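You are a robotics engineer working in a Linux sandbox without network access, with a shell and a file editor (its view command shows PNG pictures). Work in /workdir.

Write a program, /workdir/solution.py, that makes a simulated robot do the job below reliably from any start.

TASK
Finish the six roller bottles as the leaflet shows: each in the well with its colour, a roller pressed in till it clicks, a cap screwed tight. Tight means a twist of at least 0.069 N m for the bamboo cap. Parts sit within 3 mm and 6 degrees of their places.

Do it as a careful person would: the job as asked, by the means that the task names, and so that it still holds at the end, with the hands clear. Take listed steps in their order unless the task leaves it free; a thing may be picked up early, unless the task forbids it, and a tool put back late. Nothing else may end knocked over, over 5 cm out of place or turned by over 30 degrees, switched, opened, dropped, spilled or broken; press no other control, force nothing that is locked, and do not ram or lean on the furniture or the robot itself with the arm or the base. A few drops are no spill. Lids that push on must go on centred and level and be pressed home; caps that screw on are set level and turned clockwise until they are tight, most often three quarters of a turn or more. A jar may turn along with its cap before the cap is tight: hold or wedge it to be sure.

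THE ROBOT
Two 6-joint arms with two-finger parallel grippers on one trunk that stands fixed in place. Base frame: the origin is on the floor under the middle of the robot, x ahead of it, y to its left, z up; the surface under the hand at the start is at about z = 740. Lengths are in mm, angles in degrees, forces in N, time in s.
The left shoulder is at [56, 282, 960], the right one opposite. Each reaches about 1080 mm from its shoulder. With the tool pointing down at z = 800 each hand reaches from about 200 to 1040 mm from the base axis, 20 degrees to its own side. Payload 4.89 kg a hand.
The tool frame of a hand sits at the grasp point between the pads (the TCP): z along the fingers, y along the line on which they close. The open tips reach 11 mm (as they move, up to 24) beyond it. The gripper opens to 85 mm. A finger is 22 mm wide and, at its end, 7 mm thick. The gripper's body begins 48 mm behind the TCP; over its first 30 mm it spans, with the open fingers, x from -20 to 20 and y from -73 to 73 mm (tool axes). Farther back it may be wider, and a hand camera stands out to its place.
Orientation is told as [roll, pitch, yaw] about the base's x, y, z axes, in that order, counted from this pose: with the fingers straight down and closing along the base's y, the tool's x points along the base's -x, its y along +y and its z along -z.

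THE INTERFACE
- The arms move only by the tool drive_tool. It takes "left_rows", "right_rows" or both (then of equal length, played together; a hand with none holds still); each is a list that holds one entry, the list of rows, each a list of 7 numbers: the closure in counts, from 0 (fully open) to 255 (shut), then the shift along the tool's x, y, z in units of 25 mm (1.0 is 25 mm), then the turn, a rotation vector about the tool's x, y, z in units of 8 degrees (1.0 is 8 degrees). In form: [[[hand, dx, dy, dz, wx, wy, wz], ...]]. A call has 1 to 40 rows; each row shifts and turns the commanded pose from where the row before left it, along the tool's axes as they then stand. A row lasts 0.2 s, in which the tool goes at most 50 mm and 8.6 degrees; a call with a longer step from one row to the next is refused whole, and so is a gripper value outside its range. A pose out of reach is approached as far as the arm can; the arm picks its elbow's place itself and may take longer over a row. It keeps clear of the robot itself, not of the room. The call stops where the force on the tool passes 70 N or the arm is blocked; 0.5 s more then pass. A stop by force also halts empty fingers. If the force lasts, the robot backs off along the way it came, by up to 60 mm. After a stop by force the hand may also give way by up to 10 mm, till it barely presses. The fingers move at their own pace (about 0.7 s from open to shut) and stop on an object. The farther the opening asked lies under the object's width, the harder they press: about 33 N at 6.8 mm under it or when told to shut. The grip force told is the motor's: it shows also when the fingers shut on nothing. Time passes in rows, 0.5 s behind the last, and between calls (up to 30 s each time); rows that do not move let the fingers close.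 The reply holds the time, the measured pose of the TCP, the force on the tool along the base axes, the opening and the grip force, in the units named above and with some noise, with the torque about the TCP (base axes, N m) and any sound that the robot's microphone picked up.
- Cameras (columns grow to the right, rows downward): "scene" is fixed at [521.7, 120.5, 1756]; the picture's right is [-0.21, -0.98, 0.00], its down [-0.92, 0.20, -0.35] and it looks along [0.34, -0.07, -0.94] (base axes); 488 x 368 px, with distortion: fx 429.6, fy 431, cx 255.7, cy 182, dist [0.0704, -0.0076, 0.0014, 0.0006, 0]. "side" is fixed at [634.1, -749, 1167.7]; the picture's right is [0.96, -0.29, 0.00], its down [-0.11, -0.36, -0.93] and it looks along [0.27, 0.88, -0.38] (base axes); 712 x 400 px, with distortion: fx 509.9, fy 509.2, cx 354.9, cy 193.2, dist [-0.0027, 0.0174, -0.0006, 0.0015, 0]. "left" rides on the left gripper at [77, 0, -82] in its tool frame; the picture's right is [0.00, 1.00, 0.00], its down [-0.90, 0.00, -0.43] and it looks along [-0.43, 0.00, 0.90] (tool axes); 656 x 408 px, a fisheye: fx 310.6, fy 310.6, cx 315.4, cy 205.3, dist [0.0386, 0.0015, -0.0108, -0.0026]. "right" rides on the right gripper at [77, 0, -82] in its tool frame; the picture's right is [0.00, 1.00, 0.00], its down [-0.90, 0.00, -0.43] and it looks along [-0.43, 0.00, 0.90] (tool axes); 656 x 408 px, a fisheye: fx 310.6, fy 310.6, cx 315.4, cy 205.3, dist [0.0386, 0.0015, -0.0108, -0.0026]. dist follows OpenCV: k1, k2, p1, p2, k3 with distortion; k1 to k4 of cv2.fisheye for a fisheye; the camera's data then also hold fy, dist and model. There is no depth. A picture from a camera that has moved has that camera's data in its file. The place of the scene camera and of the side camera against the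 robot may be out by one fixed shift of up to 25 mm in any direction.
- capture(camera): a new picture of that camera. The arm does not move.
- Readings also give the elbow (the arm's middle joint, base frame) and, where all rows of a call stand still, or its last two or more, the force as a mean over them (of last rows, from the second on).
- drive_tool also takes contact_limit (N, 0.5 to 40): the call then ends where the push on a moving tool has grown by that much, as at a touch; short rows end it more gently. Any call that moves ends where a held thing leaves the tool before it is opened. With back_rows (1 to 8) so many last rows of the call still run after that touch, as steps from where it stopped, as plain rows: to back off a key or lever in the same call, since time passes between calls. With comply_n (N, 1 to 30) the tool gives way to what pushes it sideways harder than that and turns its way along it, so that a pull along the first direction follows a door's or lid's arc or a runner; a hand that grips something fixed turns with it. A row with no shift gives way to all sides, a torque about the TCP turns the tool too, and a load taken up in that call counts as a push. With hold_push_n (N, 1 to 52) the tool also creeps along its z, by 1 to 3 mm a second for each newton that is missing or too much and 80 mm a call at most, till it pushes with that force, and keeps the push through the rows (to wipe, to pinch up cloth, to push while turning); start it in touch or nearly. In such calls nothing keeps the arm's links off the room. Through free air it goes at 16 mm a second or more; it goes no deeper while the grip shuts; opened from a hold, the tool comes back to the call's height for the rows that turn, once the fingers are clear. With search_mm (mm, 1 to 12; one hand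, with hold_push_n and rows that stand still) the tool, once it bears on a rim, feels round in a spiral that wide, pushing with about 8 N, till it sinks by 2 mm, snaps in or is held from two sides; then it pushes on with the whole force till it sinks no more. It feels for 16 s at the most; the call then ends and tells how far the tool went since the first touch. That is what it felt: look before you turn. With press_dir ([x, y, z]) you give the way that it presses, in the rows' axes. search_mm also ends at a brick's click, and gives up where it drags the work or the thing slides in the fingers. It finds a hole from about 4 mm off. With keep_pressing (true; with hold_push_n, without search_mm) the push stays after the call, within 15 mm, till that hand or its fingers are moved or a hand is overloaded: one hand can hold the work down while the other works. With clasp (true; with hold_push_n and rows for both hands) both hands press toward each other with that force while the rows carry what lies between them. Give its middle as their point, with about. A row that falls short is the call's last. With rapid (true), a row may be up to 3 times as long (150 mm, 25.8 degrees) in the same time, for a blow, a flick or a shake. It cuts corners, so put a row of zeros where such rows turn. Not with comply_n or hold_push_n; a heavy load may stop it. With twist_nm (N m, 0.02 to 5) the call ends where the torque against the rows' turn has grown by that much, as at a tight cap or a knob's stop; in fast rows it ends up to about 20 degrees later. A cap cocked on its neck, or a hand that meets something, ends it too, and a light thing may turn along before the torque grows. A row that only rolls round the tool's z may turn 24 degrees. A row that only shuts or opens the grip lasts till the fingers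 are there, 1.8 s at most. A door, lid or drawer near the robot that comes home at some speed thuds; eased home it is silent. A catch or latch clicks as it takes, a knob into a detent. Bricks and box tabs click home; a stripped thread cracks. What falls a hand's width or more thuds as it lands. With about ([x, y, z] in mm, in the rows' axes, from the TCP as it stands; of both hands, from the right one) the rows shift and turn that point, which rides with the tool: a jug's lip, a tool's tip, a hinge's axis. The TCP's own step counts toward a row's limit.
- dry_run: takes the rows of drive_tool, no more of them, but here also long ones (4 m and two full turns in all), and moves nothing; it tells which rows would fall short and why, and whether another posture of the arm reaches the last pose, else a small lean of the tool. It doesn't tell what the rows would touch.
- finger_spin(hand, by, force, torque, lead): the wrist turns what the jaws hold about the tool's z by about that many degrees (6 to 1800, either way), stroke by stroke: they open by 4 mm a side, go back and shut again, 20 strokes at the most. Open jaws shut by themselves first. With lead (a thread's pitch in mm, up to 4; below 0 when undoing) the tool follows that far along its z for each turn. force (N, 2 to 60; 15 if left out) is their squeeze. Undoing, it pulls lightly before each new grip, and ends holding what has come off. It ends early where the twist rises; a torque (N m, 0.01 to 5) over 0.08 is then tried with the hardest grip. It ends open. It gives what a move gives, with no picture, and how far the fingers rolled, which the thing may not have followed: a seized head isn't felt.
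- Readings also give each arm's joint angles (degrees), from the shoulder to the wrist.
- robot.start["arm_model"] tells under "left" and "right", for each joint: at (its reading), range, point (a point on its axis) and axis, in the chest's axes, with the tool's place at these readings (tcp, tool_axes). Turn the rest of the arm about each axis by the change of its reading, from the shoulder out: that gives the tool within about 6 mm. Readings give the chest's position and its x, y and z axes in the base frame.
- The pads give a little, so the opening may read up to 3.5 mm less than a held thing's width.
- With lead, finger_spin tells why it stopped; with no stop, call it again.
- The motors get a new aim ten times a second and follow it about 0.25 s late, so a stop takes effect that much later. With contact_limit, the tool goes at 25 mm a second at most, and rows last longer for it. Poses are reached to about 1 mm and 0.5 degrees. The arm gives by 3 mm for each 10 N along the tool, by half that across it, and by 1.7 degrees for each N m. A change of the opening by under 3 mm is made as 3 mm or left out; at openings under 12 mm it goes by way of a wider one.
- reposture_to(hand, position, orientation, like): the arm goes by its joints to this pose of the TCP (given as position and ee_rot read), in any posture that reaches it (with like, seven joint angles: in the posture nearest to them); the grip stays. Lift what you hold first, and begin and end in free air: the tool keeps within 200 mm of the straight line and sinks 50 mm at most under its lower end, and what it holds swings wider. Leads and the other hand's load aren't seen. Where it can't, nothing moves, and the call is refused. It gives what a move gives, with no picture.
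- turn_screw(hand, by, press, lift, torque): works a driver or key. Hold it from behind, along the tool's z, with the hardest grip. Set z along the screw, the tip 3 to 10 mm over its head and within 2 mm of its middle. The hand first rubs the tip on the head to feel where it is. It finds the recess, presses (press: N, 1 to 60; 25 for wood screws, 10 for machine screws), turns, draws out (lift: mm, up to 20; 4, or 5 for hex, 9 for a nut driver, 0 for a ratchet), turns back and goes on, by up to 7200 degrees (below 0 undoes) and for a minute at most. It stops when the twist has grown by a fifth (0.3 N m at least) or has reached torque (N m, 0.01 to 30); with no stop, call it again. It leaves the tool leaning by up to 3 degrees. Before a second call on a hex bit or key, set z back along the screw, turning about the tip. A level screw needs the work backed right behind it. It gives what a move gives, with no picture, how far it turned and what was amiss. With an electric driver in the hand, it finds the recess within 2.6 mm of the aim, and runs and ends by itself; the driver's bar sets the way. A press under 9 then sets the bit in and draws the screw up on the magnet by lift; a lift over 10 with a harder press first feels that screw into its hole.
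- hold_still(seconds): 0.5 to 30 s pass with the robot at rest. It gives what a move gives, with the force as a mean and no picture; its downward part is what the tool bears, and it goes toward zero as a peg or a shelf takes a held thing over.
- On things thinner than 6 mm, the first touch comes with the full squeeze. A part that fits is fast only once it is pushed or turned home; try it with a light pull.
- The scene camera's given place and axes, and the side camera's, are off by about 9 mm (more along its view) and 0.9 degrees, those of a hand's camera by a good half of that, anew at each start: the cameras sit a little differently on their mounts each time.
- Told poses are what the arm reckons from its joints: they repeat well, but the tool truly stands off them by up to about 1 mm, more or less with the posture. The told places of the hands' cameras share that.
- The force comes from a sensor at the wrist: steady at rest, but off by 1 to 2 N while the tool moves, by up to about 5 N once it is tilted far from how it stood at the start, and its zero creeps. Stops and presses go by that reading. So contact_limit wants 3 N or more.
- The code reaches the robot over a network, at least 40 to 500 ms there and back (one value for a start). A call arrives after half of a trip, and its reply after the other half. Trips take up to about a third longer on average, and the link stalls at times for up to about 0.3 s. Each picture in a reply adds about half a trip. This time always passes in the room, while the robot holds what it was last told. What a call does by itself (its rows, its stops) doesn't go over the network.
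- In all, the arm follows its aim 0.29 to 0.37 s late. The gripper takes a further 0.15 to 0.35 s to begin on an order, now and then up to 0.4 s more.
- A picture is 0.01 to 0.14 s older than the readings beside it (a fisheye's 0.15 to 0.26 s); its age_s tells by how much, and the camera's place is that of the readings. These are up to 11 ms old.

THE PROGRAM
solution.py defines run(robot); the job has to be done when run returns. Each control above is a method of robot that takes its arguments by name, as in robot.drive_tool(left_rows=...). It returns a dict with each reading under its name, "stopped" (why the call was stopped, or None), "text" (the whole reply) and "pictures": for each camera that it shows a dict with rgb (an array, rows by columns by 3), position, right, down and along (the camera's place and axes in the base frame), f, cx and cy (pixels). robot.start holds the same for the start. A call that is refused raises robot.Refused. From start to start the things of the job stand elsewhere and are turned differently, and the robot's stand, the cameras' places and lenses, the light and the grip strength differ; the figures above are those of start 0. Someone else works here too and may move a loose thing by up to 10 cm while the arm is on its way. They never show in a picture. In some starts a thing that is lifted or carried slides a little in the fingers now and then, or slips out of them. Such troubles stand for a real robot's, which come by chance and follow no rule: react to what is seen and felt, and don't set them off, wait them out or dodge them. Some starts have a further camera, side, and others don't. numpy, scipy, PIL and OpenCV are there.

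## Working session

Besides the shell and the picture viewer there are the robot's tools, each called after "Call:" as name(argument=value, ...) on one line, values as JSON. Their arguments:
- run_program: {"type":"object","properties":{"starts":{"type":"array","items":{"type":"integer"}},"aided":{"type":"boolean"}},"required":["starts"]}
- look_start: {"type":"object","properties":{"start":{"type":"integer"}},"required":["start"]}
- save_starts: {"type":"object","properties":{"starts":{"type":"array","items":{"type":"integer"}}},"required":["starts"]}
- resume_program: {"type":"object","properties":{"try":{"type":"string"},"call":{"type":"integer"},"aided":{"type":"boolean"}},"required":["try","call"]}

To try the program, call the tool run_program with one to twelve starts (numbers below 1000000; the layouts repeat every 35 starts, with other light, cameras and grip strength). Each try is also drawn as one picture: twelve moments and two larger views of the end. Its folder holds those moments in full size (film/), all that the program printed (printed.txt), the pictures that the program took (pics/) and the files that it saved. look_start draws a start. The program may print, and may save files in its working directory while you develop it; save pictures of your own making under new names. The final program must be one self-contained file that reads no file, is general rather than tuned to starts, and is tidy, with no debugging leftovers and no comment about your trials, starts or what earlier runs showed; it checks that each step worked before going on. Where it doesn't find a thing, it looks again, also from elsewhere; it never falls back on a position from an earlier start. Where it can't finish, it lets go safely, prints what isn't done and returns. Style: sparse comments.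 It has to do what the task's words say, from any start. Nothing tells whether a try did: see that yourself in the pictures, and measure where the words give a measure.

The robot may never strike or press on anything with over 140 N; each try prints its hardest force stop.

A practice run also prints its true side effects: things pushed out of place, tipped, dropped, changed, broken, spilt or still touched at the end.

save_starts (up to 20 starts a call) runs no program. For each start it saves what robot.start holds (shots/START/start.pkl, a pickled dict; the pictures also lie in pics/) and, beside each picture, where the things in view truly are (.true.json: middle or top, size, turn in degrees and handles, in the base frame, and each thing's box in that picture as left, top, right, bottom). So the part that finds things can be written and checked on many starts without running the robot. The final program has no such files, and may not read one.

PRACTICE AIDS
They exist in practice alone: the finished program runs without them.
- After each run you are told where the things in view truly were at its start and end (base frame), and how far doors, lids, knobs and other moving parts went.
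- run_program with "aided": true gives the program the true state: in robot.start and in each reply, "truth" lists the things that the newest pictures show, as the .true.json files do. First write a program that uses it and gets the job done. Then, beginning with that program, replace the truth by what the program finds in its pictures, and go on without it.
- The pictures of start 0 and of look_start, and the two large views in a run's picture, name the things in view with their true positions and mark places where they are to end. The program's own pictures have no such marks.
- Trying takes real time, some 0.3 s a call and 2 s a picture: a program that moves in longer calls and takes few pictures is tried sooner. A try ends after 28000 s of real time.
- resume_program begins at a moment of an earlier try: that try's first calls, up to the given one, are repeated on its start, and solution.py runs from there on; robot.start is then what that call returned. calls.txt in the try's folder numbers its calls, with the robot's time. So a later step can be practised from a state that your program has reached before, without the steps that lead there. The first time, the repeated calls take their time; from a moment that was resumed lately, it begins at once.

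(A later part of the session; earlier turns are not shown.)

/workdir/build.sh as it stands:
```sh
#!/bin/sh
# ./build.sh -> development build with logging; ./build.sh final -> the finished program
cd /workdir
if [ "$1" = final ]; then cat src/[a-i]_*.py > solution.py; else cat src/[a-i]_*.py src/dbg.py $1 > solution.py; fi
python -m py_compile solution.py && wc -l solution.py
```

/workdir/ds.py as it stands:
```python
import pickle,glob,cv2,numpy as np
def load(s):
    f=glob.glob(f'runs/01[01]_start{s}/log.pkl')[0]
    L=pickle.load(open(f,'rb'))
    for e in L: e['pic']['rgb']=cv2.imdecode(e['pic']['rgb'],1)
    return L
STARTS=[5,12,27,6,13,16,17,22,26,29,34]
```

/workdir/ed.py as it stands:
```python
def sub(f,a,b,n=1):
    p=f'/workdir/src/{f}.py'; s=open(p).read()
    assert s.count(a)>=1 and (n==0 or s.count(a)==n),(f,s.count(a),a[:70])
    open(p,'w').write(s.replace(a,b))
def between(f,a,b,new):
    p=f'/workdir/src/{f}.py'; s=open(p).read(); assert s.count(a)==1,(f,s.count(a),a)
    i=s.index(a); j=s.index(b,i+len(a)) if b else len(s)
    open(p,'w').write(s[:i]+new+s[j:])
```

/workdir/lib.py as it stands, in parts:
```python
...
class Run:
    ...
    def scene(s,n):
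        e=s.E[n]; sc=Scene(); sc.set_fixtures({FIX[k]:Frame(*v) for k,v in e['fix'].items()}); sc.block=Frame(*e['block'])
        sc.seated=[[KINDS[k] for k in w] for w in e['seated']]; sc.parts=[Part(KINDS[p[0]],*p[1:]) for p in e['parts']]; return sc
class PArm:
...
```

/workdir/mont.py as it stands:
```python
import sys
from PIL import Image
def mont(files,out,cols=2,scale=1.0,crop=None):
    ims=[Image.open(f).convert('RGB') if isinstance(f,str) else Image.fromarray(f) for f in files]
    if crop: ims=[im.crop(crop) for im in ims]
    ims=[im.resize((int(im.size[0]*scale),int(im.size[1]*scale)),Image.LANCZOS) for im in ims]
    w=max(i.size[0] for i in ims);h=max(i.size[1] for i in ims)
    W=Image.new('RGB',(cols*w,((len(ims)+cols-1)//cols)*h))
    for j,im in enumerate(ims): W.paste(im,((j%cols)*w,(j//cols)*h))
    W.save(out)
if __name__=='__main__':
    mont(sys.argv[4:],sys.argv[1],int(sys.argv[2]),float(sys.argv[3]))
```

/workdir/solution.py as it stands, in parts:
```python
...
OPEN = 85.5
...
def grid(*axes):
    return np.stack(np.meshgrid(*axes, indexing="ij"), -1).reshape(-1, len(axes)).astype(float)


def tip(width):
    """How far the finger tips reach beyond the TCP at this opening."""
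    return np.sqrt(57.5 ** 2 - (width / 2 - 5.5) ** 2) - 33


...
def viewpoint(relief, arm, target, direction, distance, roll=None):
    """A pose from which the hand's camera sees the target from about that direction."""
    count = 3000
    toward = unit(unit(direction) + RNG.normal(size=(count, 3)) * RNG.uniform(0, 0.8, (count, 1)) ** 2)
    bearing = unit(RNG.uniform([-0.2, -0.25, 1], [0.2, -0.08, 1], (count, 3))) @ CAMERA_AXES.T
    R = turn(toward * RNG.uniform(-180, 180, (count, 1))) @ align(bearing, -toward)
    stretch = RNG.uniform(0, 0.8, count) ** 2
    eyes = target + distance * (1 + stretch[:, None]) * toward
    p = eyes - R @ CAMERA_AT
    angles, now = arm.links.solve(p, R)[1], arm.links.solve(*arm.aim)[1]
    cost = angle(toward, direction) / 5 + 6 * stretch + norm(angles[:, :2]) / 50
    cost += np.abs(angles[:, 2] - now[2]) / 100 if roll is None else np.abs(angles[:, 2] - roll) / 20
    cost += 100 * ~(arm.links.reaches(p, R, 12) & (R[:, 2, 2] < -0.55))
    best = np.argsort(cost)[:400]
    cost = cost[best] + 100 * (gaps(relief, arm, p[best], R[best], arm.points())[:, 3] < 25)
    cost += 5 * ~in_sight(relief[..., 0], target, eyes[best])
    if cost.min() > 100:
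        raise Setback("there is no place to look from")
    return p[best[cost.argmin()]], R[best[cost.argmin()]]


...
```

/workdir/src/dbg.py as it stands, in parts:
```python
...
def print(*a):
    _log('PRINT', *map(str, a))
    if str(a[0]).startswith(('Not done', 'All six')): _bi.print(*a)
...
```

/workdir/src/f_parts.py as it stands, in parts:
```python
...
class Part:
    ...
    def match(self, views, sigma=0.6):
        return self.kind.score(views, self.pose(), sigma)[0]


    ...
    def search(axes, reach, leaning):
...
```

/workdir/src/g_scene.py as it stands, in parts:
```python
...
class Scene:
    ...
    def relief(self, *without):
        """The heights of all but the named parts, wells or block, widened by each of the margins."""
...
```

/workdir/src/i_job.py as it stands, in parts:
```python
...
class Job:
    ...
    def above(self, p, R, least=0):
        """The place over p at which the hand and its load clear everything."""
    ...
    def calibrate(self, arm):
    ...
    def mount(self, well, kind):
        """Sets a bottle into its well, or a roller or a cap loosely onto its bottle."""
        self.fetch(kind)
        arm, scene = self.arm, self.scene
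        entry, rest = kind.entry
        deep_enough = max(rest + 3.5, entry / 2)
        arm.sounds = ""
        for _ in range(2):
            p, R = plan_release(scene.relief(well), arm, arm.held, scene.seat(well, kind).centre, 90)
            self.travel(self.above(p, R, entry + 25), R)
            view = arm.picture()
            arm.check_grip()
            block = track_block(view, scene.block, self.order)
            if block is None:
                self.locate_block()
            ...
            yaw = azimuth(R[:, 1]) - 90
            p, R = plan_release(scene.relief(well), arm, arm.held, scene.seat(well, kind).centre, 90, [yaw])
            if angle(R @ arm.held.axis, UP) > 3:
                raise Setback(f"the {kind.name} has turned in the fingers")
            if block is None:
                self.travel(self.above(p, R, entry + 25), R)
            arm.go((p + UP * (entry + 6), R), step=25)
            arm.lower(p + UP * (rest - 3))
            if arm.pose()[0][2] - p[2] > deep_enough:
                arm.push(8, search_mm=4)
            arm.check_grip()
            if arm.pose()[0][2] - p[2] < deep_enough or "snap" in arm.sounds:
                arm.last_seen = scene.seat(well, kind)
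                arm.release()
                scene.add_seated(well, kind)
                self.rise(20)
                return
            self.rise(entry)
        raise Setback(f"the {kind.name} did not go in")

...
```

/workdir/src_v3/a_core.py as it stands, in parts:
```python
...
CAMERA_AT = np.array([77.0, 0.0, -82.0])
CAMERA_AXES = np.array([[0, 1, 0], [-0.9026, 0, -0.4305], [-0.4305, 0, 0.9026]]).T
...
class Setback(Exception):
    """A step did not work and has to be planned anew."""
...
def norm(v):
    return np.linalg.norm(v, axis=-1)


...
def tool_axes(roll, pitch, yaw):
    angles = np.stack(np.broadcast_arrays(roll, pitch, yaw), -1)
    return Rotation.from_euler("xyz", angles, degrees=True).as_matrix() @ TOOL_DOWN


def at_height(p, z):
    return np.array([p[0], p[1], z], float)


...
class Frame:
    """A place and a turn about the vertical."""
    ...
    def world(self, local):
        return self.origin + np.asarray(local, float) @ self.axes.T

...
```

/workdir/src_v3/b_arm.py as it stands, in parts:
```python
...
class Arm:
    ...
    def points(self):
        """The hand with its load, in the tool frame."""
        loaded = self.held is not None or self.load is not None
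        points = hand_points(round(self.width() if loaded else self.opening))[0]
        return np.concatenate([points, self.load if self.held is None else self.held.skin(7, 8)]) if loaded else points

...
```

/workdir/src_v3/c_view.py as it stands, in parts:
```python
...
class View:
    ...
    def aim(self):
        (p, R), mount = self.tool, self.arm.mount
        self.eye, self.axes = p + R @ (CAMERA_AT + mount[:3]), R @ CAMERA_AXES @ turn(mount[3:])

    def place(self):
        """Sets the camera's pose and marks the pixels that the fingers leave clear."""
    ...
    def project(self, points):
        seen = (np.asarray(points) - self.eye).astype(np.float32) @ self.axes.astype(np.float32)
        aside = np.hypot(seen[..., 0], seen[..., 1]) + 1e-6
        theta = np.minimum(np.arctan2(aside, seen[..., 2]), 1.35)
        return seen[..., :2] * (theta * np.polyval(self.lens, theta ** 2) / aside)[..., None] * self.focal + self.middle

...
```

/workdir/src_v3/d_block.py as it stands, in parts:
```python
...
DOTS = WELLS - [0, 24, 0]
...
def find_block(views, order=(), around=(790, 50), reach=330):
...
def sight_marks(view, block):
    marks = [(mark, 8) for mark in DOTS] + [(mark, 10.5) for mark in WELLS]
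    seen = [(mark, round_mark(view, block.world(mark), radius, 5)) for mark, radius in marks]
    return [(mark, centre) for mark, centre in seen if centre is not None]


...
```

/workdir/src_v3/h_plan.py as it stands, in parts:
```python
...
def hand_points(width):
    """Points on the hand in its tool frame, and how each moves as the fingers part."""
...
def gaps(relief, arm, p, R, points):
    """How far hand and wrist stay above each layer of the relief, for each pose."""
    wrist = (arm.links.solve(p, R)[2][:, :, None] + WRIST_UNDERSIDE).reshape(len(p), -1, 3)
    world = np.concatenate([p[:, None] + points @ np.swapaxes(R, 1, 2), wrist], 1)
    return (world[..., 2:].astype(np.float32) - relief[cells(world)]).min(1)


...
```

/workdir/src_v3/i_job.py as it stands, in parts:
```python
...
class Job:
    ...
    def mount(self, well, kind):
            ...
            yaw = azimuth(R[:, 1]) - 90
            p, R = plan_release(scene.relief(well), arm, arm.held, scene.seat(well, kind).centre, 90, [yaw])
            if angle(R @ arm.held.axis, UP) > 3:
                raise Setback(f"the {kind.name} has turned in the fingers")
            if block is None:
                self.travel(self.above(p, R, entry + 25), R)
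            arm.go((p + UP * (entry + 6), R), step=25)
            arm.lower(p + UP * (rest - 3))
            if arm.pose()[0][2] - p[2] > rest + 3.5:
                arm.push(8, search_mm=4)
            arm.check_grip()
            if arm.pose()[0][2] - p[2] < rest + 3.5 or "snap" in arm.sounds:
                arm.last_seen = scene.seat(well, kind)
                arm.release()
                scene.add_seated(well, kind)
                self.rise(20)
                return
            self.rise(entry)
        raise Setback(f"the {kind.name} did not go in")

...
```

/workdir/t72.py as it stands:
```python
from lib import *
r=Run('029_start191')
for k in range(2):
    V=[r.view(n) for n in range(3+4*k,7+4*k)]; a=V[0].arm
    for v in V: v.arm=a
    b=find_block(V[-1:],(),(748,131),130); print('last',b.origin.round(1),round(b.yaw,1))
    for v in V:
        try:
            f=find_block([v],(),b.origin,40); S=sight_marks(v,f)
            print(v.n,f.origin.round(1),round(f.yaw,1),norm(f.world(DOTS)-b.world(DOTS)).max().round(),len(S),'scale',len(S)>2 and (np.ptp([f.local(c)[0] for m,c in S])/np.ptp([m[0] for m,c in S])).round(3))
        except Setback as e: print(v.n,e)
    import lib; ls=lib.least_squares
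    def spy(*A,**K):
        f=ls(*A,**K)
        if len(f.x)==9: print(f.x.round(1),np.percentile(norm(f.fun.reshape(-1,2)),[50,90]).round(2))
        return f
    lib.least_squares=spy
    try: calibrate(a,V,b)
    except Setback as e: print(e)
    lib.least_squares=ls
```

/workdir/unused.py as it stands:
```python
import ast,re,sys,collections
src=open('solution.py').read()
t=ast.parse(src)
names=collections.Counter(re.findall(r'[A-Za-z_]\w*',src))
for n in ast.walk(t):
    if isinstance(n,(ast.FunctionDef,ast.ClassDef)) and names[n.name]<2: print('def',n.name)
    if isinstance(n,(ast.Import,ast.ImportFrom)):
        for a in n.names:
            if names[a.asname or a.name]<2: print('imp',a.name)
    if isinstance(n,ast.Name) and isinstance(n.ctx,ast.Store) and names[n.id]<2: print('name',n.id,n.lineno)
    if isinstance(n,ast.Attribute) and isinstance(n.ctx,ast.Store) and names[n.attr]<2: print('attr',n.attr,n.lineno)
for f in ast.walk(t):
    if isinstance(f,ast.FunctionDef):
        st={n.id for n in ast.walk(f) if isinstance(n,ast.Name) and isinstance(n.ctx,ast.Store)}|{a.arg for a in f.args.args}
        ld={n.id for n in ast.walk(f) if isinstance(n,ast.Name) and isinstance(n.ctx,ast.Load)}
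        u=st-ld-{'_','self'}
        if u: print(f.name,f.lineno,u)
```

```bash
cd /workdir; ls v | head -80; ls runs | tail -30; cat src/e_fixed.py src/f_parts.py
```

```text
a.png
b.png
cp.png
ends026.png
m0.png
m12.png
m18.png
m6.png
tops026.png
024_start67
024_start86
025_start30
026_start105
026_start108
026_start109
026_start110
026_start111
026_start112
026_start115
026_start117
027_start115
027_start141
027_start151
027_start153
027_start154
027_start155
027_start157
027_start162
027_start167
028_start154
029_start177
029_start183
029_start184
029_start191
029_start193
029_start194
029_start195
029_start196
029_start198


# ---------------------------------------------------------------- trays and leaflet

PLATE = TABLE + 8


def polygon_edge(vertices, z, count=5):
    """Points along a counter-clockwise polygon, each with the direction that leads out of it."""
    first = np.array([at_height(v, z) for v in vertices])
    sides = np.roll(first, -1, 0) - first
    return np.array([(a + t * side, unit(np.cross(side, UP)))
                     for a, side in zip(first, sides) for t in np.linspace(0.1, 0.9, count)])


def rectangle_edge(x, y, z, half_x, half_y):
    return polygon_edge(np.array([(1, 1), (-1, 1), (-1, -1), (1, -1)]) * [half_x, half_y] + [x, y], z)


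def hole_edges(centres, radius):
    return np.array([(c + radius * out, out) for c in centres for out in heading(np.arange(0, 360, 60.0))])


def edge_score(views, poses, edges, inset):
    """How clearly the edges run from dark to light, for each pose."""
    points = placed(poses, np.concatenate([edges[:, 0] + sign * inset * edges[:, 1] for sign in (-1, 1)]))
    total, seen = 0, 0.3 * len(edges)
    for view in views:
        layers = np.dstack([blur(view.light, inset / 3), view.clear])
        inner, outer = np.split(sample(layers, view.project(points)), 2, axis=1)
        clear = inner[..., 1] * outer[..., 1]
        total = total + dot(np.tanh((outer[..., 0] - inner[..., 0]) / 0.3), clear)
        seen = seen + clear.sum(1)
    return total / seen


def slab(x, y, z, half_x, half_y, step=0.6):
    xs, ys = (np.linspace(-half, half, round(2 * half / step) + 1) for half in (half_x, half_y))
    return grid(x + xs, y + ys, [z])


class Fixture:
    """A tray or the leaflet: the edges by which it is known and the surface to keep clear of."""

    def __init__(self, name, edges, surface, ys):
        self.name, self.edges, self.surface, self.ys = name, edges, surface, ys

    def find(self, views, near=None):
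        if near:
            poses = [[*near.origin[:2], near.yaw]] * 8
        else:
            poses = grid(np.arange(650, 1130, 8), np.arange(*self.ys, 8), np.arange(-32, 33, 4))
            scores = np.concatenate([edge_score(views, some, self.edges, 6) for some in np.array_split(poses, 20)])
            poses = poses[np.argsort(-scores)[:25]]
        poses, _ = climb(lambda q: edge_score(views, q, self.edges, 5), poses, [5, 5, 2], 8)
        poses, scores = climb(lambda q: edge_score(views, q, self.edges, 2), poses[:4], [2, 2, 1])
        if scores[0] < 0.15:
            raise Setback(f"the {self.name} was not found")
        return Frame(at_height(poses[0], 0), poses[0, 2])


def tray(name, ys, bar_xs, bar_top, bar_half, hole, peg_xs=()):
    plate, bars = (0, 0, PLATE, 127.5, 120.5), [(x, 0, bar_top, *bar_half) for x in bar_xs]
    edges = [rectangle_edge(*plate), hole_edges(grid(bar_xs, [-65, 0, 65], [bar_top]), hole)]
    edges += [rectangle_edge(*bar) * [[1], [-1]] for bar in bars]
    square = slab(0, 0, 0, 7, 7)
    pegs = [peg + square[norm(square) < 6.5] for peg in grid(peg_xs, [-65, 0, 65], [PLATE + 6])]
    return Fixture(name, np.concatenate(edges), np.concatenate([slab(*box) for box in [plate] + bars] + pegs), ys)


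def leaflet():
    prints = np.concatenate([rectangle_edge(51, -134, 0, 14, 61),
                             polygon_edge([(60, 56), (38, 60), (24, -56), (47, -60)], 0),
                             polygon_edge([(48, 183), (28, 186), (17, 84), (37, 82)], 0)])
    lean = turn([0, -60, 0]).T
    sheet = slab(165, 0, 1, 165, 211) @ lean + UP * TABLE
    return Fixture("leaflet", prints @ lean + [UP * TABLE, UP * 0], sheet, (-200, 420))


LEFT_TRAY = tray("left tray", (180, 620), (-45, 45), PLATE + 12, (18, 82), 10.5)
RIGHT_TRAY = tray("right tray", (-420, 40), (-95, -40), PLATE + 9, (12, 77), 5, peg_xs=(30, 90))
LEAFLET = leaflet()


# ---------------------------------------------------------------- loose parts

@cache
def skin_of(profile, rings=129, spokes=120):
    stations = np.linspace(profile[0][0], profile[-1][0], rings)[:, None, None]
    radii = np.interp(stations, *zip(*profile))
    return (radii * heading(np.arange(spokes) * 360 / spokes) + stations * UP).reshape(-1, 3)


@cache
def outline_table(profile):
    """For every 4 degrees between axis and line of sight: points of the outline and their normals."""
    skin, table = skin_of(profile), []
    for theta in range(0, 181, 4):
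        axes = turn([0, theta, 0])
        seen = skin @ axes
        flat = 200 + 5 * seen[:, :2] / (1 - seen[:, 2:] / 170)
        image = np.zeros((400, 400), np.uint8)
        image[tuple(flat.round().astype(int).T[::-1])] = 1
        image = cv2.dilate(image, cv2.getStructuringElement(cv2.MORPH_ELLIPSE, (7, 7)))
        edge = max(cv2.findContours(image, cv2.RETR_EXTERNAL, cv2.CHAIN_APPROX_NONE)[0], key=len)[:, 0]
        picks = np.linspace(0, len(edge), 36, endpoint=False).astype(int)
        along = unit(edge[(picks + 5) % len(edge)] - edge[picks - 5].astype(float))
        table.append([skin[norm(flat - edge[picks, None]).argmin(1)], along[:, ::-1] * [-1, 1] @ axes[:, :2].T])
    return np.array(table, np.float32)


@dataclass(eq=False)
class Kind:
    """A kind of part. Stations run along its axis, from its centre toward its top."""

    name: str
    profile: tuple  # station and radius, from foot to top
    grip: tuple  # the stations between which the pads can hold it
    bare: tuple  # the station that the pads must leave bare for mounting, and how far to the sides
    entry: tuple  # how far over its final height it meets its seat, and may be let go
    hue: float = None
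    strength: float = None
    hollow: int = 0  # 1 if the top is open, -1 if the foot is
    taper: float = 0.0

    def __post_init__(self):
        self.half, self.radius = -self.profile[0][0], max(radius for _, radius in self.profile)

    @lru_cache(8)
    def likeness(self, view):
        if self.hue is None:
            return 4 * np.log(view.rgb.min(-1) + 10)
        along, across = np.moveaxis(view.tint @ turn(UP * self.hue)[:2, :2].astype(np.float32) / self.strength, -1, 0)
        spread = 0.25 if 0 < self.hue < 60 else 0.5
        like = np.clip(1.5 * along - 0.4, 0, 1) * np.exp(-(across / spread / np.maximum(along, 0.6)) ** 2)
        if self is CAP:  # in glare, bamboo fades to pale yellow
            yellow = np.minimum(view.rgb[..., 1] - view.rgb[..., 2], 290 * view.tint[..., 1])
            like = np.maximum(like, (view.rgb[..., 0] > 251) * np.clip(yellow / 15 - 0.8, 0, 1))
        return like

    @lru_cache(8)
    def slopes(self, view, sigma):
        """The slopes of likeness and of brightness, scaled so that each clear edge peaks near 1."""
        like, layers = self.likeness(view), []
        if self.hue is not None:
            like = cv2.dilate(like, np.ones((3, 3)))  # colour fades a pixel inside the outline
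        for image, faint in ((like, 0.12), (view.light, 0.06)):
            down, right = np.gradient(blur(image, sigma) * (1 + sigma))
            peak = cv2.dilate(np.hypot(down, right), np.ones((2 * round(1.5 + sigma) + 1,) * 2)) + faint
            layers += [right / peak, down / peak]
        return np.dstack(layers).astype(np.float32)

    def drop(self, axis):
        """How far the lowest point lies under the centre."""
        rise = axis[..., 2:]
        stations, radii = np.array(self.profile + ((self.half, 0),)).T
        return np.max(radii * np.sqrt(1.000001 - rise ** 2) - stations * rise, -1)

    def at_rest(self, poses, levels, leaning=False):
        """The nearest poses in which the part stands, lies or leans on one of the levels."""
        axis = unit(poses[:, 3:])
        if not leaning:
            lying = unit(unit(axis * [1, 1, 0]) - UP * self.taper)
            axis = np.where(np.abs(axis[:, 2:]) > 0.75, UP * np.sign(axis), lying)
        gaps = (poses[:, 2] - self.drop(axis))[:, None] - levels
        return np.hstack([poses[:, :3] - UP * np.take_along_axis(gaps, np.abs(gaps).argmin(1)[:, None], 1), axis])

    def outline(self, view, poses):
        axis, toward = unit(poses[:, 3:]), unit(view.eye - poses[:, :3])
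        side = unit(np.cross(axis, toward))
        basis = np.stack([np.cross(side, axis), side, axis], 1).astype(np.float32)
        facing = dot(axis, toward)
        row = np.rint(np.degrees(np.arccos(facing)) / 4).astype(int)
        return outline_table(self.profile)[row] @ basis[:, None], basis, facing

    def score(self, views, poses, sigma=0.6):
        """How well each pose (centre and axis) matches the outlines in the views."""
        centre, axis = poses[:, None, :3], unit(poses[:, 3:])
        total = 0
        for view in views:
            outline, basis, facing = self.outline(view, poses)
            pixels = view.project(centre + outline[:, 0])
            inward = unit(view.project(centre + outline[:, 0] - outline[:, 1]) - pixels)
            slopes, clear = sample(self.slopes(view, sigma), pixels), sample(view.clear, pixels)
            match = 0.75 * dot(slopes[..., :2], inward).clip(0) ** 2 + 0.25 * dot(slopes[..., 2:], inward) ** 2
            match = np.mean(match * clear + 0.1 * (1 - clear), 1)
            if self.hollow:
                across = self.profile[0 if self.hollow < 0 else -1][1] * np.array([-0.85, 0.85, -0.45, 0, 0.45])
                face = grid([0], across, [self.half]) * np.sign(facing)[:, None, None]
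                light = sample(view.light, view.project(centre + face @ basis))
                dark = np.tanh((light[:, :2].mean(1) - light[:, 2:].min(1) - 0.2) / 0.2)
                shown = np.interp(facing * self.hollow, [-0.5, -0.28, 0.28, 0.5], [-1, 0, 0, 1])
                match = match * (1 + 0.2 * dark * shown)
            total = total + match
        return total / len(views) * (1 - 3 * self.taper * axis[:, 2] ** 2)


BOTTLES = [Kind(f"{colour} bottle", ((-32, 10), (22, 10), (22.1, 7.2), (32, 7.2)),
                grip=(-32, 22), bare=(-8, 45), entry=(18, 0), hue=hue, strength=strength, hollow=1)
           for colour, hue, strength in (("purple", -96, 0.48), ("blue", -140, 0.76), ("green", 126, 0.6),
                                         ("yellow", 49, 0.85), ("orange", 23, 0.96), ("pink", -24, 0.38))]
ROLLER = Kind("roller", ((-11, 4.3), (-10.3, 4.9), (-3.9, 4.9), (-3.8, 7.25), (7.6, 6.45), (8.6, 5.3)),
              grip=(-3.8, 7.6), bare=(-5.3, 3), entry=(7.5, 1.5), taper=0.07)
CAP = Kind("cap", ((-15, 10.5), (14, 10.5), (15, 9.7)),
           grip=(-15, 14), bare=(-11, 4), entry=(24, 14), hue=40, strength=0.4, hollow=-1)
LEVELS = (TABLE, PLATE, PLATE + 9, PLATE + 12, BLOCK_TOP)
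LABEL_ARC = 223
SEAT_HEIGHTS = {ROLLER: TABLE + 74, CAP: TABLE + 75}


class Part:
    def __init__(self, kind, centre, axis, score=1.0, lead=1.0):
        self.kind, self.centre, self.axis = kind, np.array(centre, float), unit(np.array(axis, float))
        self.score, self.lead = score, lead

    def covers(self, point, margin):
        along = (point - self.centre) @ self.axis
        aside = norm(point - self.centre - along * self.axis)
        return abs(along) < self.kind.half + margin and aside < self.kind.radius + margin

    def skin(self, *fineness):
        return self.centre + skin_of(self.kind.profile, *fineness) @ align(UP, self.axis + 1e-6).T

    def fill(self, view):
        """The share of the part that shows its colour; of a roller, that stands out white."""
        skin, like = self.skin(12, 8) - self.centre, self.kind.likeness(view)
        core = view.project(self.centre + 0.7 * skin)
        if self.kind is not ROLLER:
            unlabelled = np.abs(skin @ self.axis + 2) > 13 * (self.kind in BOTTLES)
            return np.mean(sample(like, core[unlabelled]) > 0.25)
        points, normals = self.kind.outline(view, self.pose())[0][0]
        around = sample(like, view.project(self.centre + points + 2 * normals))
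        return np.mean(around < np.median(sample(like, core)) - 0.15) * np.mean(norm(sample(view.tint, core)) < 0.16)

    def pose(self):
        return np.hstack([self.centre, self.axis])[None]

    def match(self, views, sigma=0.6):
        return self.kind.score(views, self.pose(), sigma)[0]


def fit_part(kind, views, spot, height_at):
    """The best pose of a part that rests near a spot; its lead is that over the reversed pose."""
    def search(axes, reach, leaning):
        levels = np.append(np.intersect1d(height_at(spot + slab(0, 0, 0, reach, reach, 3)), LEVELS), spot[2])
        if kind in BOTTLES and BLOCK_TOP in levels:
            levels = np.append(levels, WELL_BOTTOM)

        def score(poses, sigma=0.6):
            return kind.score(views, kind.at_rest(poses, levels, leaning), sigma)

        slides = RNG.uniform(-1, 1, (50, len(axes), 1)) * (kind.half - 6) * axes + RNG.normal(0, 3, (50, len(axes), 3))
        centres = (spot + slides) * [1, 1, 0] + UP * (RNG.choice(levels, (50, 1, 1)) + kind.drop(axes)[:, None])
        poses = np.concatenate([centres, np.broadcast_to(axes, centres.shape)], -1)
        scores = score(poses.reshape(-1, 6), 2).reshape(50, -1)
        poses = poses[scores.argmax(0), np.arange(len(axes))][np.argsort(-scores.max(0))[:10]]
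        spread = np.repeat([1, 1 / kind.half], 3)
        poses, _ = climb(lambda q: score(q, 2), poses, 3 * spread, 6, 30)
        poses = kind.at_rest(np.concatenate([poses[:3], poses[:3] * [1, 1, 1, -1, -1, -1]]), levels, leaning)
        poses, scores = climb(score, poses, 1.4 * spread, 14, 30)
        poses = kind.at_rest(poses, levels, leaning)
        reverse = scores[poses[:, 3:] @ poses[0, 3:] < 0].max(initial=0)
        return Part(kind, poses[0, :3], poses[0, 3:], scores[0], scores[0] - reverse)

    level = heading(np.arange(0, 360, 360 / 23))
    resting = search(np.vstack([level, UP, UP, -UP, -UP]), 6, False)
    leaning = search(unit(np.vstack([level + 0.5 * UP, resting.axis])), 1.5 * kind.half, True)
    skin = leaning.skin(16, 12)
    under = height_at(skin)
    propped = np.any((under > skin[:, 2].min() + 3) & (under > skin[:, 2] - 2.5))
    margin = (0.03 if propped else 0.08) * (1 if kind.hue else 2)
    return leaning if leaning.score > resting.score + margin and 0.13 < abs(leaning.axis[2]) < 0.97 else resting


def ring(radius):
    return np.hypot(*np.mgrid[-radius:radius + 1, -radius:radius + 1]) == radius


def likely_spots(kind, views, floor):
    """Places on a 2 mm grid of floor points where the views agree that such a part may lie."""
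    total, seen = 0, 1e-3
    for view in views:
        pixels = view.project(floor + UP * kind.radius)
        like = blur(sample(kind.likeness(view), pixels), kind.radius / 4.5)
        if kind in BOTTLES:
            shoulder = blur(sample(kind.likeness(view), view.project(floor + UP * 50)), 2)
            like = like * (0.6 + 0.4 * shoulder)
        if kind is ROLLER:
            as_table = ndimage.median_filter(like + 2.4 * (floor[..., 2] > TABLE + 1), footprint=ring(13))
            peak = like - ndimage.percentile_filter(like, 75, footprint=ring(5))
            white = (like > as_table - 1) & (norm(blur(sample(view.tint, pixels), 1)) < 0.13)
            like = np.tanh(3 * peak).clip(0) * white
        weight = cv2.erode(sample(view.clear, pixels), np.ones((7, 7))) * (300 / norm(floor - view.eye)) ** 3
        total, seen = total + weight * like, seen + weight
    heat = total / seen
    peaks = (heat == ndimage.maximum_filter(heat, 7)) & (heat > 0.3) & np.isin(floor[..., 2], LEVELS)
    return floor[peaks][np.argsort(-heat[peaks])]


def dot_colours(views, block):
    """The kind of bottle that belongs in each well."""
    tints = np.median([sample(view.tint, view.project(block.world(DOTS))) for view in views], 0)
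    _, choice = linear_sum_assignment(wrap(azimuth(tints)[:, None] - [kind.hue for kind in BOTTLES]) ** 2)
    return [BOTTLES[index] for index in choice]


def label_bearing(bottle, views):
    """The direction that a standing bottle's label faces."""
    out, offsets, evidence = heading(np.arange(360.0)), np.linspace(-13, 13, 105)[:, None], 0
    for view in views:
        like, toward = bottle.kind.likeness(view).clip(0, 0.5), unit((view.eye - bottle.centre) * [1, 1, 0])
        across = offsets * np.cross(UP, toward)
        shoulder = bottle.centre + 16 * UP + across + np.sqrt((100 - offsets ** 2).clip(0)) * toward
        coloured = sample(like, view.project(shoulder))
        middle = bottle.centre + coloured @ across / (coloured.sum() + 1)
        band = middle + 10 * out + grid([0], [0], [-7, -2, 3])[:, None]
        weight = (out @ toward - 0.4).clip(0) * view.sees(band).min(0)
        evidence = evidence + weight * (0.25 - sample(like, view.project(band)).mean(0))
    on_label = ndimage.uniform_filter1d(evidence, LABEL_ARC, mode="wrap")
    return ndimage.gaussian_filter1d(on_label, 8, mode="wrap").argmax()
```

View /workdir/start0/pics/000_side.png

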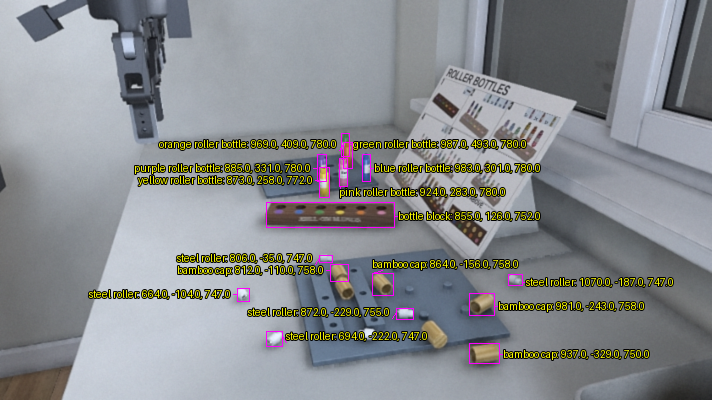

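```bash
cd /workdir; cp -r src src_v4label; cat ed.py; cat > e16.py <<'EOF'
from ed import *
import shutil, re
# remove the label step
shutil.copy('src_v3/f_parts.py','src/f_parts.py'); shutil.copy('src_v3/dbg.py','src/dbg.py'); shutil.copy('src_v3/i_job.py','src/i_job.py')
sub('i_job','''        entry, rest = kind.entry
''','''        entry, rest = kind.entry
        deep_enough = max(rest + 3.5, entry / 2)
''')
sub('i_job','p[2] > rest + 3.5:','p[2] > deep_enough:')
sub('i_job','p[2] < rest + 3.5 or','p[2] < deep_enough or')
EOF
python e16.py; diff -r src_v3 src; cat t73.py; python t72.py
```

```text
def sub(f,a,b,n=1):
    p=f'/workdir/src/{f}.py'; s=open(p).read()
    assert s.count(a)>=1 and (n==0 or s.count(a)==n),(f,s.count(a),a[:70])
    open(p,'w').write(s.replace(a,b))
def between(f,a,b,new):
    p=f'/workdir/src/{f}.py'; s=open(p).read(); assert s.count(a)==1,(f,s.count(a),a)
    i=s.index(a); j=s.index(b,i+len(a)) if b else len(s)
    open(p,'w').write(s[:i]+new+s[j:])
diff -r src_v3/g_scene.py src/g_scene.py
102c102,105
<                 middle, known = spot + UP * kind.radius, self.parts + self.mounted()
---
>                 # Smaller parts give way to larger ones: a bottle's label can pass for a roller.
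>                 smaller = [other for other in self.parts if other.kind.half < kind.half]
>                 known = [other for other in self.parts + self.mounted() if other not in smaller]
>                 middle = spot + UP * kind.radius
107c110,111
<                     self.parts.append(part)
---
>                     inside = [other for other in smaller if part.covers(other.centre, 1)]
>                     self.parts = [other for other in self.parts if other not in inside] + [part]
diff -r src_v3/i_job.py src/i_job.py
241a242
>         deep_enough = max(rest + 3.5, entry / 2)
261c262
<             if arm.pose()[0][2] - p[2] > rest + 3.5:
---
>             if arm.pose()[0][2] - p[2] > deep_enough:
264c265
<             if arm.pose()[0][2] - p[2] < rest + 3.5 or "snap" in arm.sounds:
---
>             if arm.pose()[0][2] - p[2] < deep_enough or "snap" in arm.sounds:
Only in src: x5.py
from lib import *
for run,call,well in (('029_start195',844,2),('029_start196',789,0),('029_start183',920,2),('029_start193',831,1)):
    r=Run(run); n=[e['call'] for e in r.E].index(call); sc=r.scene(n); rel=sc.relief()
    a=PArm(-1,31); a.aim=r.E[n]['pose']
    p=at_height(sc.block.world(WELLS[well]),TABLE+tip(31)); R=a.links.axes(p,[0,0,-160])
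    st=route(rel,a,p+118*UP,R); ps,Rs=map(np.array,zip(*a.path(a.aim,st)))
    print(run,len(st),a.links.solve(*a.aim)[1].round())
    for w in (31,85):
        g=gaps(rel,a,ps,Rs,hand_points(w)[0]); print('  ',w,g[:9,0].round(),g[:9,3].round())
last [748.6 119.7   0. ] 344.4
3 [743.5 126.1   0. ] 343.0 10.0 6 scale 1.106
4 [746.7 127.9   0. ] 346.0 11.0 7 scale 1.071
5 [791.8 115.    0. ] 344.2 44.0 8 scale 1.079
6 [748.5 119.6   0. ] 344.6 0.0 11 scale 1.063
[747.7 129.7 346.1  -5.8  -5.4  19.4  -0.1  -0.1  -0.4] [0.24 0.72]
the block's marks were not seen well
last [748.2 123.6   0. ] 344.5
7 [737.8 126.8   0. ] 343.2 12.0 9 scale 1.076
8 [706.7 139.3   0. ] 345.7 44.0 3 scale 1.088
9 [754.4 128.2   0. ] 344.2 8.0 8 scale 1.092
10 [748.4 123.8   0. ] 344.4 0.0 10 scale 1.065
[747.8 129.9 345.8  -6.   -8.4  19.3  -0.1   0.5  -0.2] [0.37 2.13]
the block's marks were not seen well
```

```bash
cd /workdir; cat > t74.py <<'EOF'
from lib import *
import re
M={}
for f in sorted(glob.glob('runs/0[12]*/log.txt')):
    s=f.split('start')[1].split('/')[0]; k=0
    for l in open(f):
        if '=calibrate' in l:
            m=re.search(r'\) \[([-\d.,]+)\]',l)
            if m and k<2: M[s,k]=np.array(eval(m.group(1))); k+=1
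A=np.array(list(M.values())); C=A[:,:3]@CAMERA_AXES
print(len(A),'std cam axes',C.std(0).round(1),'mean',C.mean(0).round(1),'max',np.abs(C).max(0).round(1),'rot',A[:,3:].std(0).round(2),np.abs(A[:,3:]).max(0))
print(np.sort(norm(C))[-12:].round(1)); print(np.sort(C[:,2]).round())
EOF
python t74.py
```

```text
116 std cam axes [3.2 3.2 5.2] mean [-0.1 -0.1  0.1] max [ 8.5  7.7 12.3] rot [0.31 0.32 0.38] [0.8 0.9 1.3]
[10.  10.1 10.4 10.9 10.9 11.2 11.6 12.5 12.6 13.  13.5 14.3]
[-12. -12. -12. -11. -11.  -9.  -9.  -8.  -8.  -8.  -7.  -7.  -7.  -7.  -7.  -6.  -6.  -6.  -5.  -5.  -5.  -5.  -5.  -4.  -4.  -4.  -4.  -4.  -3.  -3.  -3.  -3.  -3.  -3.  -2.  -2.  -2.  -2.  -2.
  -1.  -1.  -1.  -1.  -1.  -1.  -1.  -1.  -1.  -0.  -0.  -0.  -0.  -0.  -0.   0.   0.   0.   0.   0.   1.   1.   1.   1.   1.   1.   1.   1.   1.   1.   1.   2.   2.   2.   2.   2.   2.   2.   2.
   3.   3.   3.   3.   3.   3.   3.   4.   4.   4.   4.   4.   4.   4.   5.   5.   5.   5.   5.   5.   5.   6.   6.   6.   6.   6.   6.   6.   7.   8.   8.   8.   8.   9.   9.  10.  10.  11.]
```

```bash
cd /workdir; cat > e17.py <<'EOF'
from ed import *
between('d_block','def calibrate(arm, views, block):','','''def calibrate(arm, views, block):
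    """Fits the block's pose and the camera's seat on the hand to the dots and wells in several views."""
    def misses(q):
        arm.mount = q[3:]
        for view in views:
            view.aim()
        frame = Frame(at_height(q, 0), q[2])
        off = [view.project(frame.world(mark)) - pixel for view, mark, pixel in sightings]
        return np.concatenate(off + [q[3:] * [0.05, 0.05, 0.05, 1, 1, 1]])

    for _ in range(3):
        sightings, seat = [], arm.mount
        for view in views:
            with suppress(Setback):
                frame = find_block([view], (), block.origin, 40)
                if norm(frame.world(DOTS) - block.world(DOTS)).max() < 36:
                    sightings += [(view, mark, view.project(centre)) for mark, centre in sight_marks(view, frame)]
        fit = least_squares(misses, [*block.origin[:2], block.yaw, *seat], loss="soft_l1", f_scale=0.5,
                            jac=lambda q: np.array([misses(q + d) - misses(q - d) for d in 0.05 * np.eye(9)]).T / 0.1)
        if norm(fit.x[3:6]) > 35 or norm(fit.x[6:]) > 3.5:
            break
        arm.mount, block = fit.x[3:], Frame(at_height(fit.x, 0), fit.x[2])
        for view in views:
            view.place()
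        fitting = [view for (view, _, _), miss in zip(sightings, norm(fit.fun.reshape(-1, 2))) if miss < 1.5]
        if min(map(fitting.count, views)) >= 3 and norm((arm.mount - seat)[:3]) < 8:
            return block
    arm.mount = np.zeros(6)
    raise Setback("the block's marks were not seen well")
''')
EOF
python e17.py
cat > t75.py <<'EOF'
from lib import *
import lib,re
rng=np.random.default_rng(int(sys.argv[1])); AT=CAMERA_AT.copy()
for run in sys.argv[2:]:
    r=Run(run)
    for first in ((3,7) if '191' in run else (3,14)):
        if r.E[first]['mount'].any(): print(run,first,'skip'); continue
        mid=r.E[first]['block'][0]
        def go():
            V=[r.view(n,np.zeros(6)) for n in range(first,first+4)]; a=V[0].arm
            for v in V: v.arm=a
            b=calibrate(a,V,find_block(V[-1:],(),mid,130)); return b,a.mount
        CAMERA_AT[:]=AT; t=time.time(); b0,m0=go(); T=[x for x in r.E[first]['truth'] if x['name']=='bottle block'][0]
        out=f"{run} {first} m{m0.round(1)} err{(b0.origin-T['centre'])[:2].round(1)} {time.time()-t:.0f}s |"
        for along in (-26,-18,18,26):
            e=CAMERA_AXES@[*rng.normal(0,5,2),along]; CAMERA_AT[:]=AT+m0[:3]-e
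            try: b,m=go(); out+=f" {norm(m[:3]-e):.1f}/{norm(b.origin-b0.origin):.1f}"
            except Setback as x: out+=' FAIL'
        print(out,flush=True)
EOF
(timeout 560 python t75.py 1 029_start191 029_start177 029_start183 029_start184 029_start193 > o1.txt 2>&1 &  timeout 560 python t75.py 2 029_start194 029_start195 029_start196 029_start198 027_start115 > o2.txt 2>&1; wait); cat o1.txt o2.txt
```

```text
029_start191 3 m[-6.9 -6.4 20.1  0.1  0.1 -0.4] err[-0.1 -1.2] 2s | 0.0/0.0 0.0/0.0 0.1/0.0 FAIL
029_start191 7 m[-7.2 -6.  20.4  0.2  0.1 -0.4] err[ 0.  -0.9] 2s | FAIL 0.0/0.0 0.0/0.0 0.0/0.0
029_start177 3 m[-1.2  0.7  1.7 -0.2 -0.1  0.3] err[-0.1 -0.9] 1s | FAIL 0.0/0.0 0.0/0.0 0.1/0.0
029_start177 14 m[ 6.9  4.3 -9.6 -0.2 -0.  -0.5] err[-0.3 -0.3] 2s | FAIL 0.0/0.0 0.0/0.0 FAIL
029_start183 3 m[ 0.6  5.6 -0.9 -0.2  0.  -0.4] err[-1.3 -0.1] 1s | FAIL 0.0/0.0 0.1/0.0 FAIL
029_start183 14 m[-3.7 -1.4  4.9 -0.8  0.7  0.9] err[-1.2 -0.4] 1s | FAIL 0.0/0.0 0.0/0.0 0.0/0.0
029_start184 3 m[-2.2 -0.7 -0.1  0.2  0.5  0.4] err[-0.2 -0.9] 1s | 0.0/0.0 0.0/0.0 0.0/0.0 FAIL
029_start184 14 m[-1.1 -0.6  2.   0.   0.2 -0.1] err[-0.3 -1.6] 1s | FAIL 0.0/0.0 0.0/0.0 FAIL
029_start193 3 m[ 0.1  0.2 -6.5  0.3 -0.2  0.4] err[-0.7  0. ] 1s | 0.1/0.0 0.1/0.0 0.1/0.0 0.0/0.0
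029_start193 14 m[ 6.4 -0.1 -5.2 -0.1  0.5 -0.6] err[-1.2  0.1] 2s | FAIL 0.0/0.0 FAIL 0.1/0.0
029_start194 3 m[6.8 4.  3.6 0.  0.5 0.5] err[-0.2 -0.2] 2s | FAIL 0.1/0.0 0.1/0.0 0.1/0.0
029_start194 14 m[-6.5  1.7 -1.2 -0.5 -0.2 -0. ] err[ 0.5 -0.4] 1s | FAIL 0.1/0.0 0.0/0.0 0.0/0.0
029_start195 3 m[ 6.1 -2.  -5.8  0.3  0.3 -0. ] err[0.1 1.5] 2s | FAIL 0.0/0.0 0.1/0.0 0.1/0.0
029_start195 14 m[ 3.3 -0.4  2.3 -0.8 -0.3  0.2] err[0.3 0.7] 1s | FAIL 0.0/0.0 0.0/0.0 0.1/0.0
029_start196 3 m[-5.5 -6.   5.9  0.3  0.4 -0.1] err[ 0.2 -0.7] 2s | FAIL 0.0/0.0 0.0/0.0 0.0/0.0
029_start196 14 m[ 1.   0.1 -5.5  0.  -0.6 -0.5] err[ 0.6 -0.6] 1s | 0.0/0.0 0.0/0.0 0.0/0.0 0.0/0.0
029_start198 3 m[ 2.3  0.2 -3.1 -0.  -0.3 -0.1] err[0.5 1.5] 1s | FAIL 0.0/0.0 0.0/0.0 0.0/0.0
029_start198 14 m[-0.1  1.5 -0.8  0.   0.6  0.2] err[0.3 1.8] 1s | FAIL 0.1/0.0 0.1/0.0 0.1/0.0
027_start115 3 m[ 2.1  0.9  8.1 -0.2  1.  -0.3] err[0.1 0.7] 2s | FAIL 0.1/0.0 0.1/0.0 FAIL
027_start115 14 m[11.8 -1.5 -8.  -0.  -0.2 -0.2] err[0.6 0.1] 2s | FAIL 0.0/0.0 0.0/0.0 0.0/0.0
```

```bash
cd /workdir; grep -m3 ' pick ' runs/029_start177/log.txt; cat > t76.py <<'EOF'
from lib import *
import re
class J: pass
low=[];n=0
for run in sys.argv[1:]:
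    r=Run(run); calls=np.array([e['call'] for e in r.E])
    for l in open(f'runs/{run}/log.txt'):
        m=re.match(r'\s*(\d+)\s+pick <(.*?) \[.*G\(m(\S+) (\w+) (\[.*?\]) R(\[.*?\]) o(\d+)',l)
        if not m: continue
        k=np.searchsorted(calls,int(m[1]),'right')-1
        if r.E[k]['arm']!=m[4]: continue
        j=J(); j.scene=r.scene(k); a=j.arm=PArm(1 if m[4]=='left' else -1,int(m[7])); a.aim=r.E[k]['pose']
        R=tool_axes(*eval(m[6])); p=Job.above(j,np.array(eval(m[5])),R,30); rel=j.scene.relief()
        g=gaps(rel,a,np.array([a.aim[0],p]),np.array([a.aim[1],R]),a.points()); n+=1
        go=gaps(rel,a,np.array([p]),np.array([R]),hand_points(85)[0])[0]
        if g[:,3].min()<8 or go[0]<3: print(run,m[1],m[2],'start',g[0,[0,3]].round(),'end',g[1,[0,3]].round(),'open at end',go[[0,3]].round(),flush=True)
print(n)
EOF
(timeout 500 python t76.py $(cd runs; ls -d 029_* | grep -v 191) > o1.txt 2>&1 & timeout 500 python t76.py $(cd runs; ls -d 027_* 024_*) > o2.txt 2>&1; wait); cat o1.txt o2.txt
```

```text
  82    pick <purple bottle [955.2,335.7,772.0] ax[-0.0, -0.0, 1.0] s0.38 l0.21> G(m9.4 left [953.8,336.0,793.8] R[0,0,-12] o32 b9.6 d1)
 104    pick <blue bottle [756.3,295.5,780.0] ax[-0.0, 0.0, 1.0] s0.40 l0.11> G(m9.4 left [757.5,295.4,801.1] R[0,0,-2] o32 b9.8 d1)
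 122    pick <green bottle [891.5,399.4,780.0] ax[-0.0, 0.0, 1.0] s0.39 l0.20> G(m9.4 left [891.7,399.5,796.9] R[0,0,17] o32 b10.8 d1)
193
481
```

```bash
cd /workdir; cat > e18.py <<'EOF'
from ed import *
sub('h_plan','''    cost = cost[best] + 100 * (gaps(relief, arm, p[best], R[best], arm.points())[:, 3] < 25)
''','''    points = np.vstack([arm.points(), grid([0], [-15, 15], [tip(OPEN)])])  # nothing may stand between the fingers
    cost = cost[best] + 100 * (gaps(relief, arm, p[best], R[best], points)[:, 3] < 25)
''')
EOF
python e18.py; ./build.sh final; awk 'length>120' solution.py; python unused.py; grep -nE 'open\(|pickle|truth|print\(' solution.py; grep -n '#' solution.py; cp -r src src_v5; free -m; df -h /workdir | tail -1
```

```text
1636 solution.py
def __post_init__
1607:                print(f"{what}: {trouble}")
1636:    print("Not done: " + "; ".join(undone) if undone else "All six bottles are finished.")
30:# ---------------------------------------------------------------- geometry
110:    CROSSING = 280.0  # farther over the middle, the wrist would meet the other hand at rest
152:# ---------------------------------------------------------------- arms
290:# ---------------------------------------------------------------- pictures
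385:# ---------------------------------------------------------------- the block
483:# ---------------------------------------------------------------- trays and leaflet
565:# ---------------------------------------------------------------- loose parts
597:    profile: tuple  # station and radius, from foot to top
598:    grip: tuple  # the stations between which the pads can hold it
599:    bare: tuple  # the station that the pads must leave bare for mounting, and how far to the sides
600:    entry: tuple  # how far over its final height it meets its seat, and may be let go
603:    hollow: int = 0  # 1 if the top is open, -1 if the foot is
616:        if self is CAP:  # in glare, bamboo fades to pale yellow
626:            like = cv2.dilate(like, np.ones((3, 3)))  # colour fades a pixel inside the outline
786:# ---------------------------------------------------------------- what is known of the table
813:        # Far from the trays the table is not searched and counts as taken.
885:                # Smaller parts give way to larger ones: a bottle's label can pass for a roller.
905:# ---------------------------------------------------------------- planning
958:    points = np.vstack([arm.points(), grid([0], [-15, 15], [tip(OPEN)])])  # nothing may stand between the fingers
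1066:    merit += 3 * (R[:, 0] @ held.axis).clip(-1, 0.3)  # a top that points at the robot is hard to take again
1130:# ---------------------------------------------------------------- the job
1132:TIGHT = 0.1  # N m: the 0.069 asked for, plus room for the noise of the sensor
1133:WALL = 910  # farther to the left of the right tray, the arm's joints would meet the wall
1134:TROUBLES = (Setback, ValueError, IndexError)  # a fit that degenerates is tried again like any setback
1147:    # ---- moving
1177:    # ---- looking
1263:    # ---- taking and leaving parts
1354:            self.scene.parts.append(part)  # after an early touch, this marks the place as taken
1362:    # ---- the steps of the leaflet
1504:        # A light push keeps the bottle still while the cap runs down its thread.
1525:    # ---- the block
1580:    # ---- the whole
               total        used        free      shared  buff/cache   available
Mem:            3984         347        3497          13         391        3637
Swap:              0           0           0
/dev/vda        252G  6.0G   76G   8% /
```

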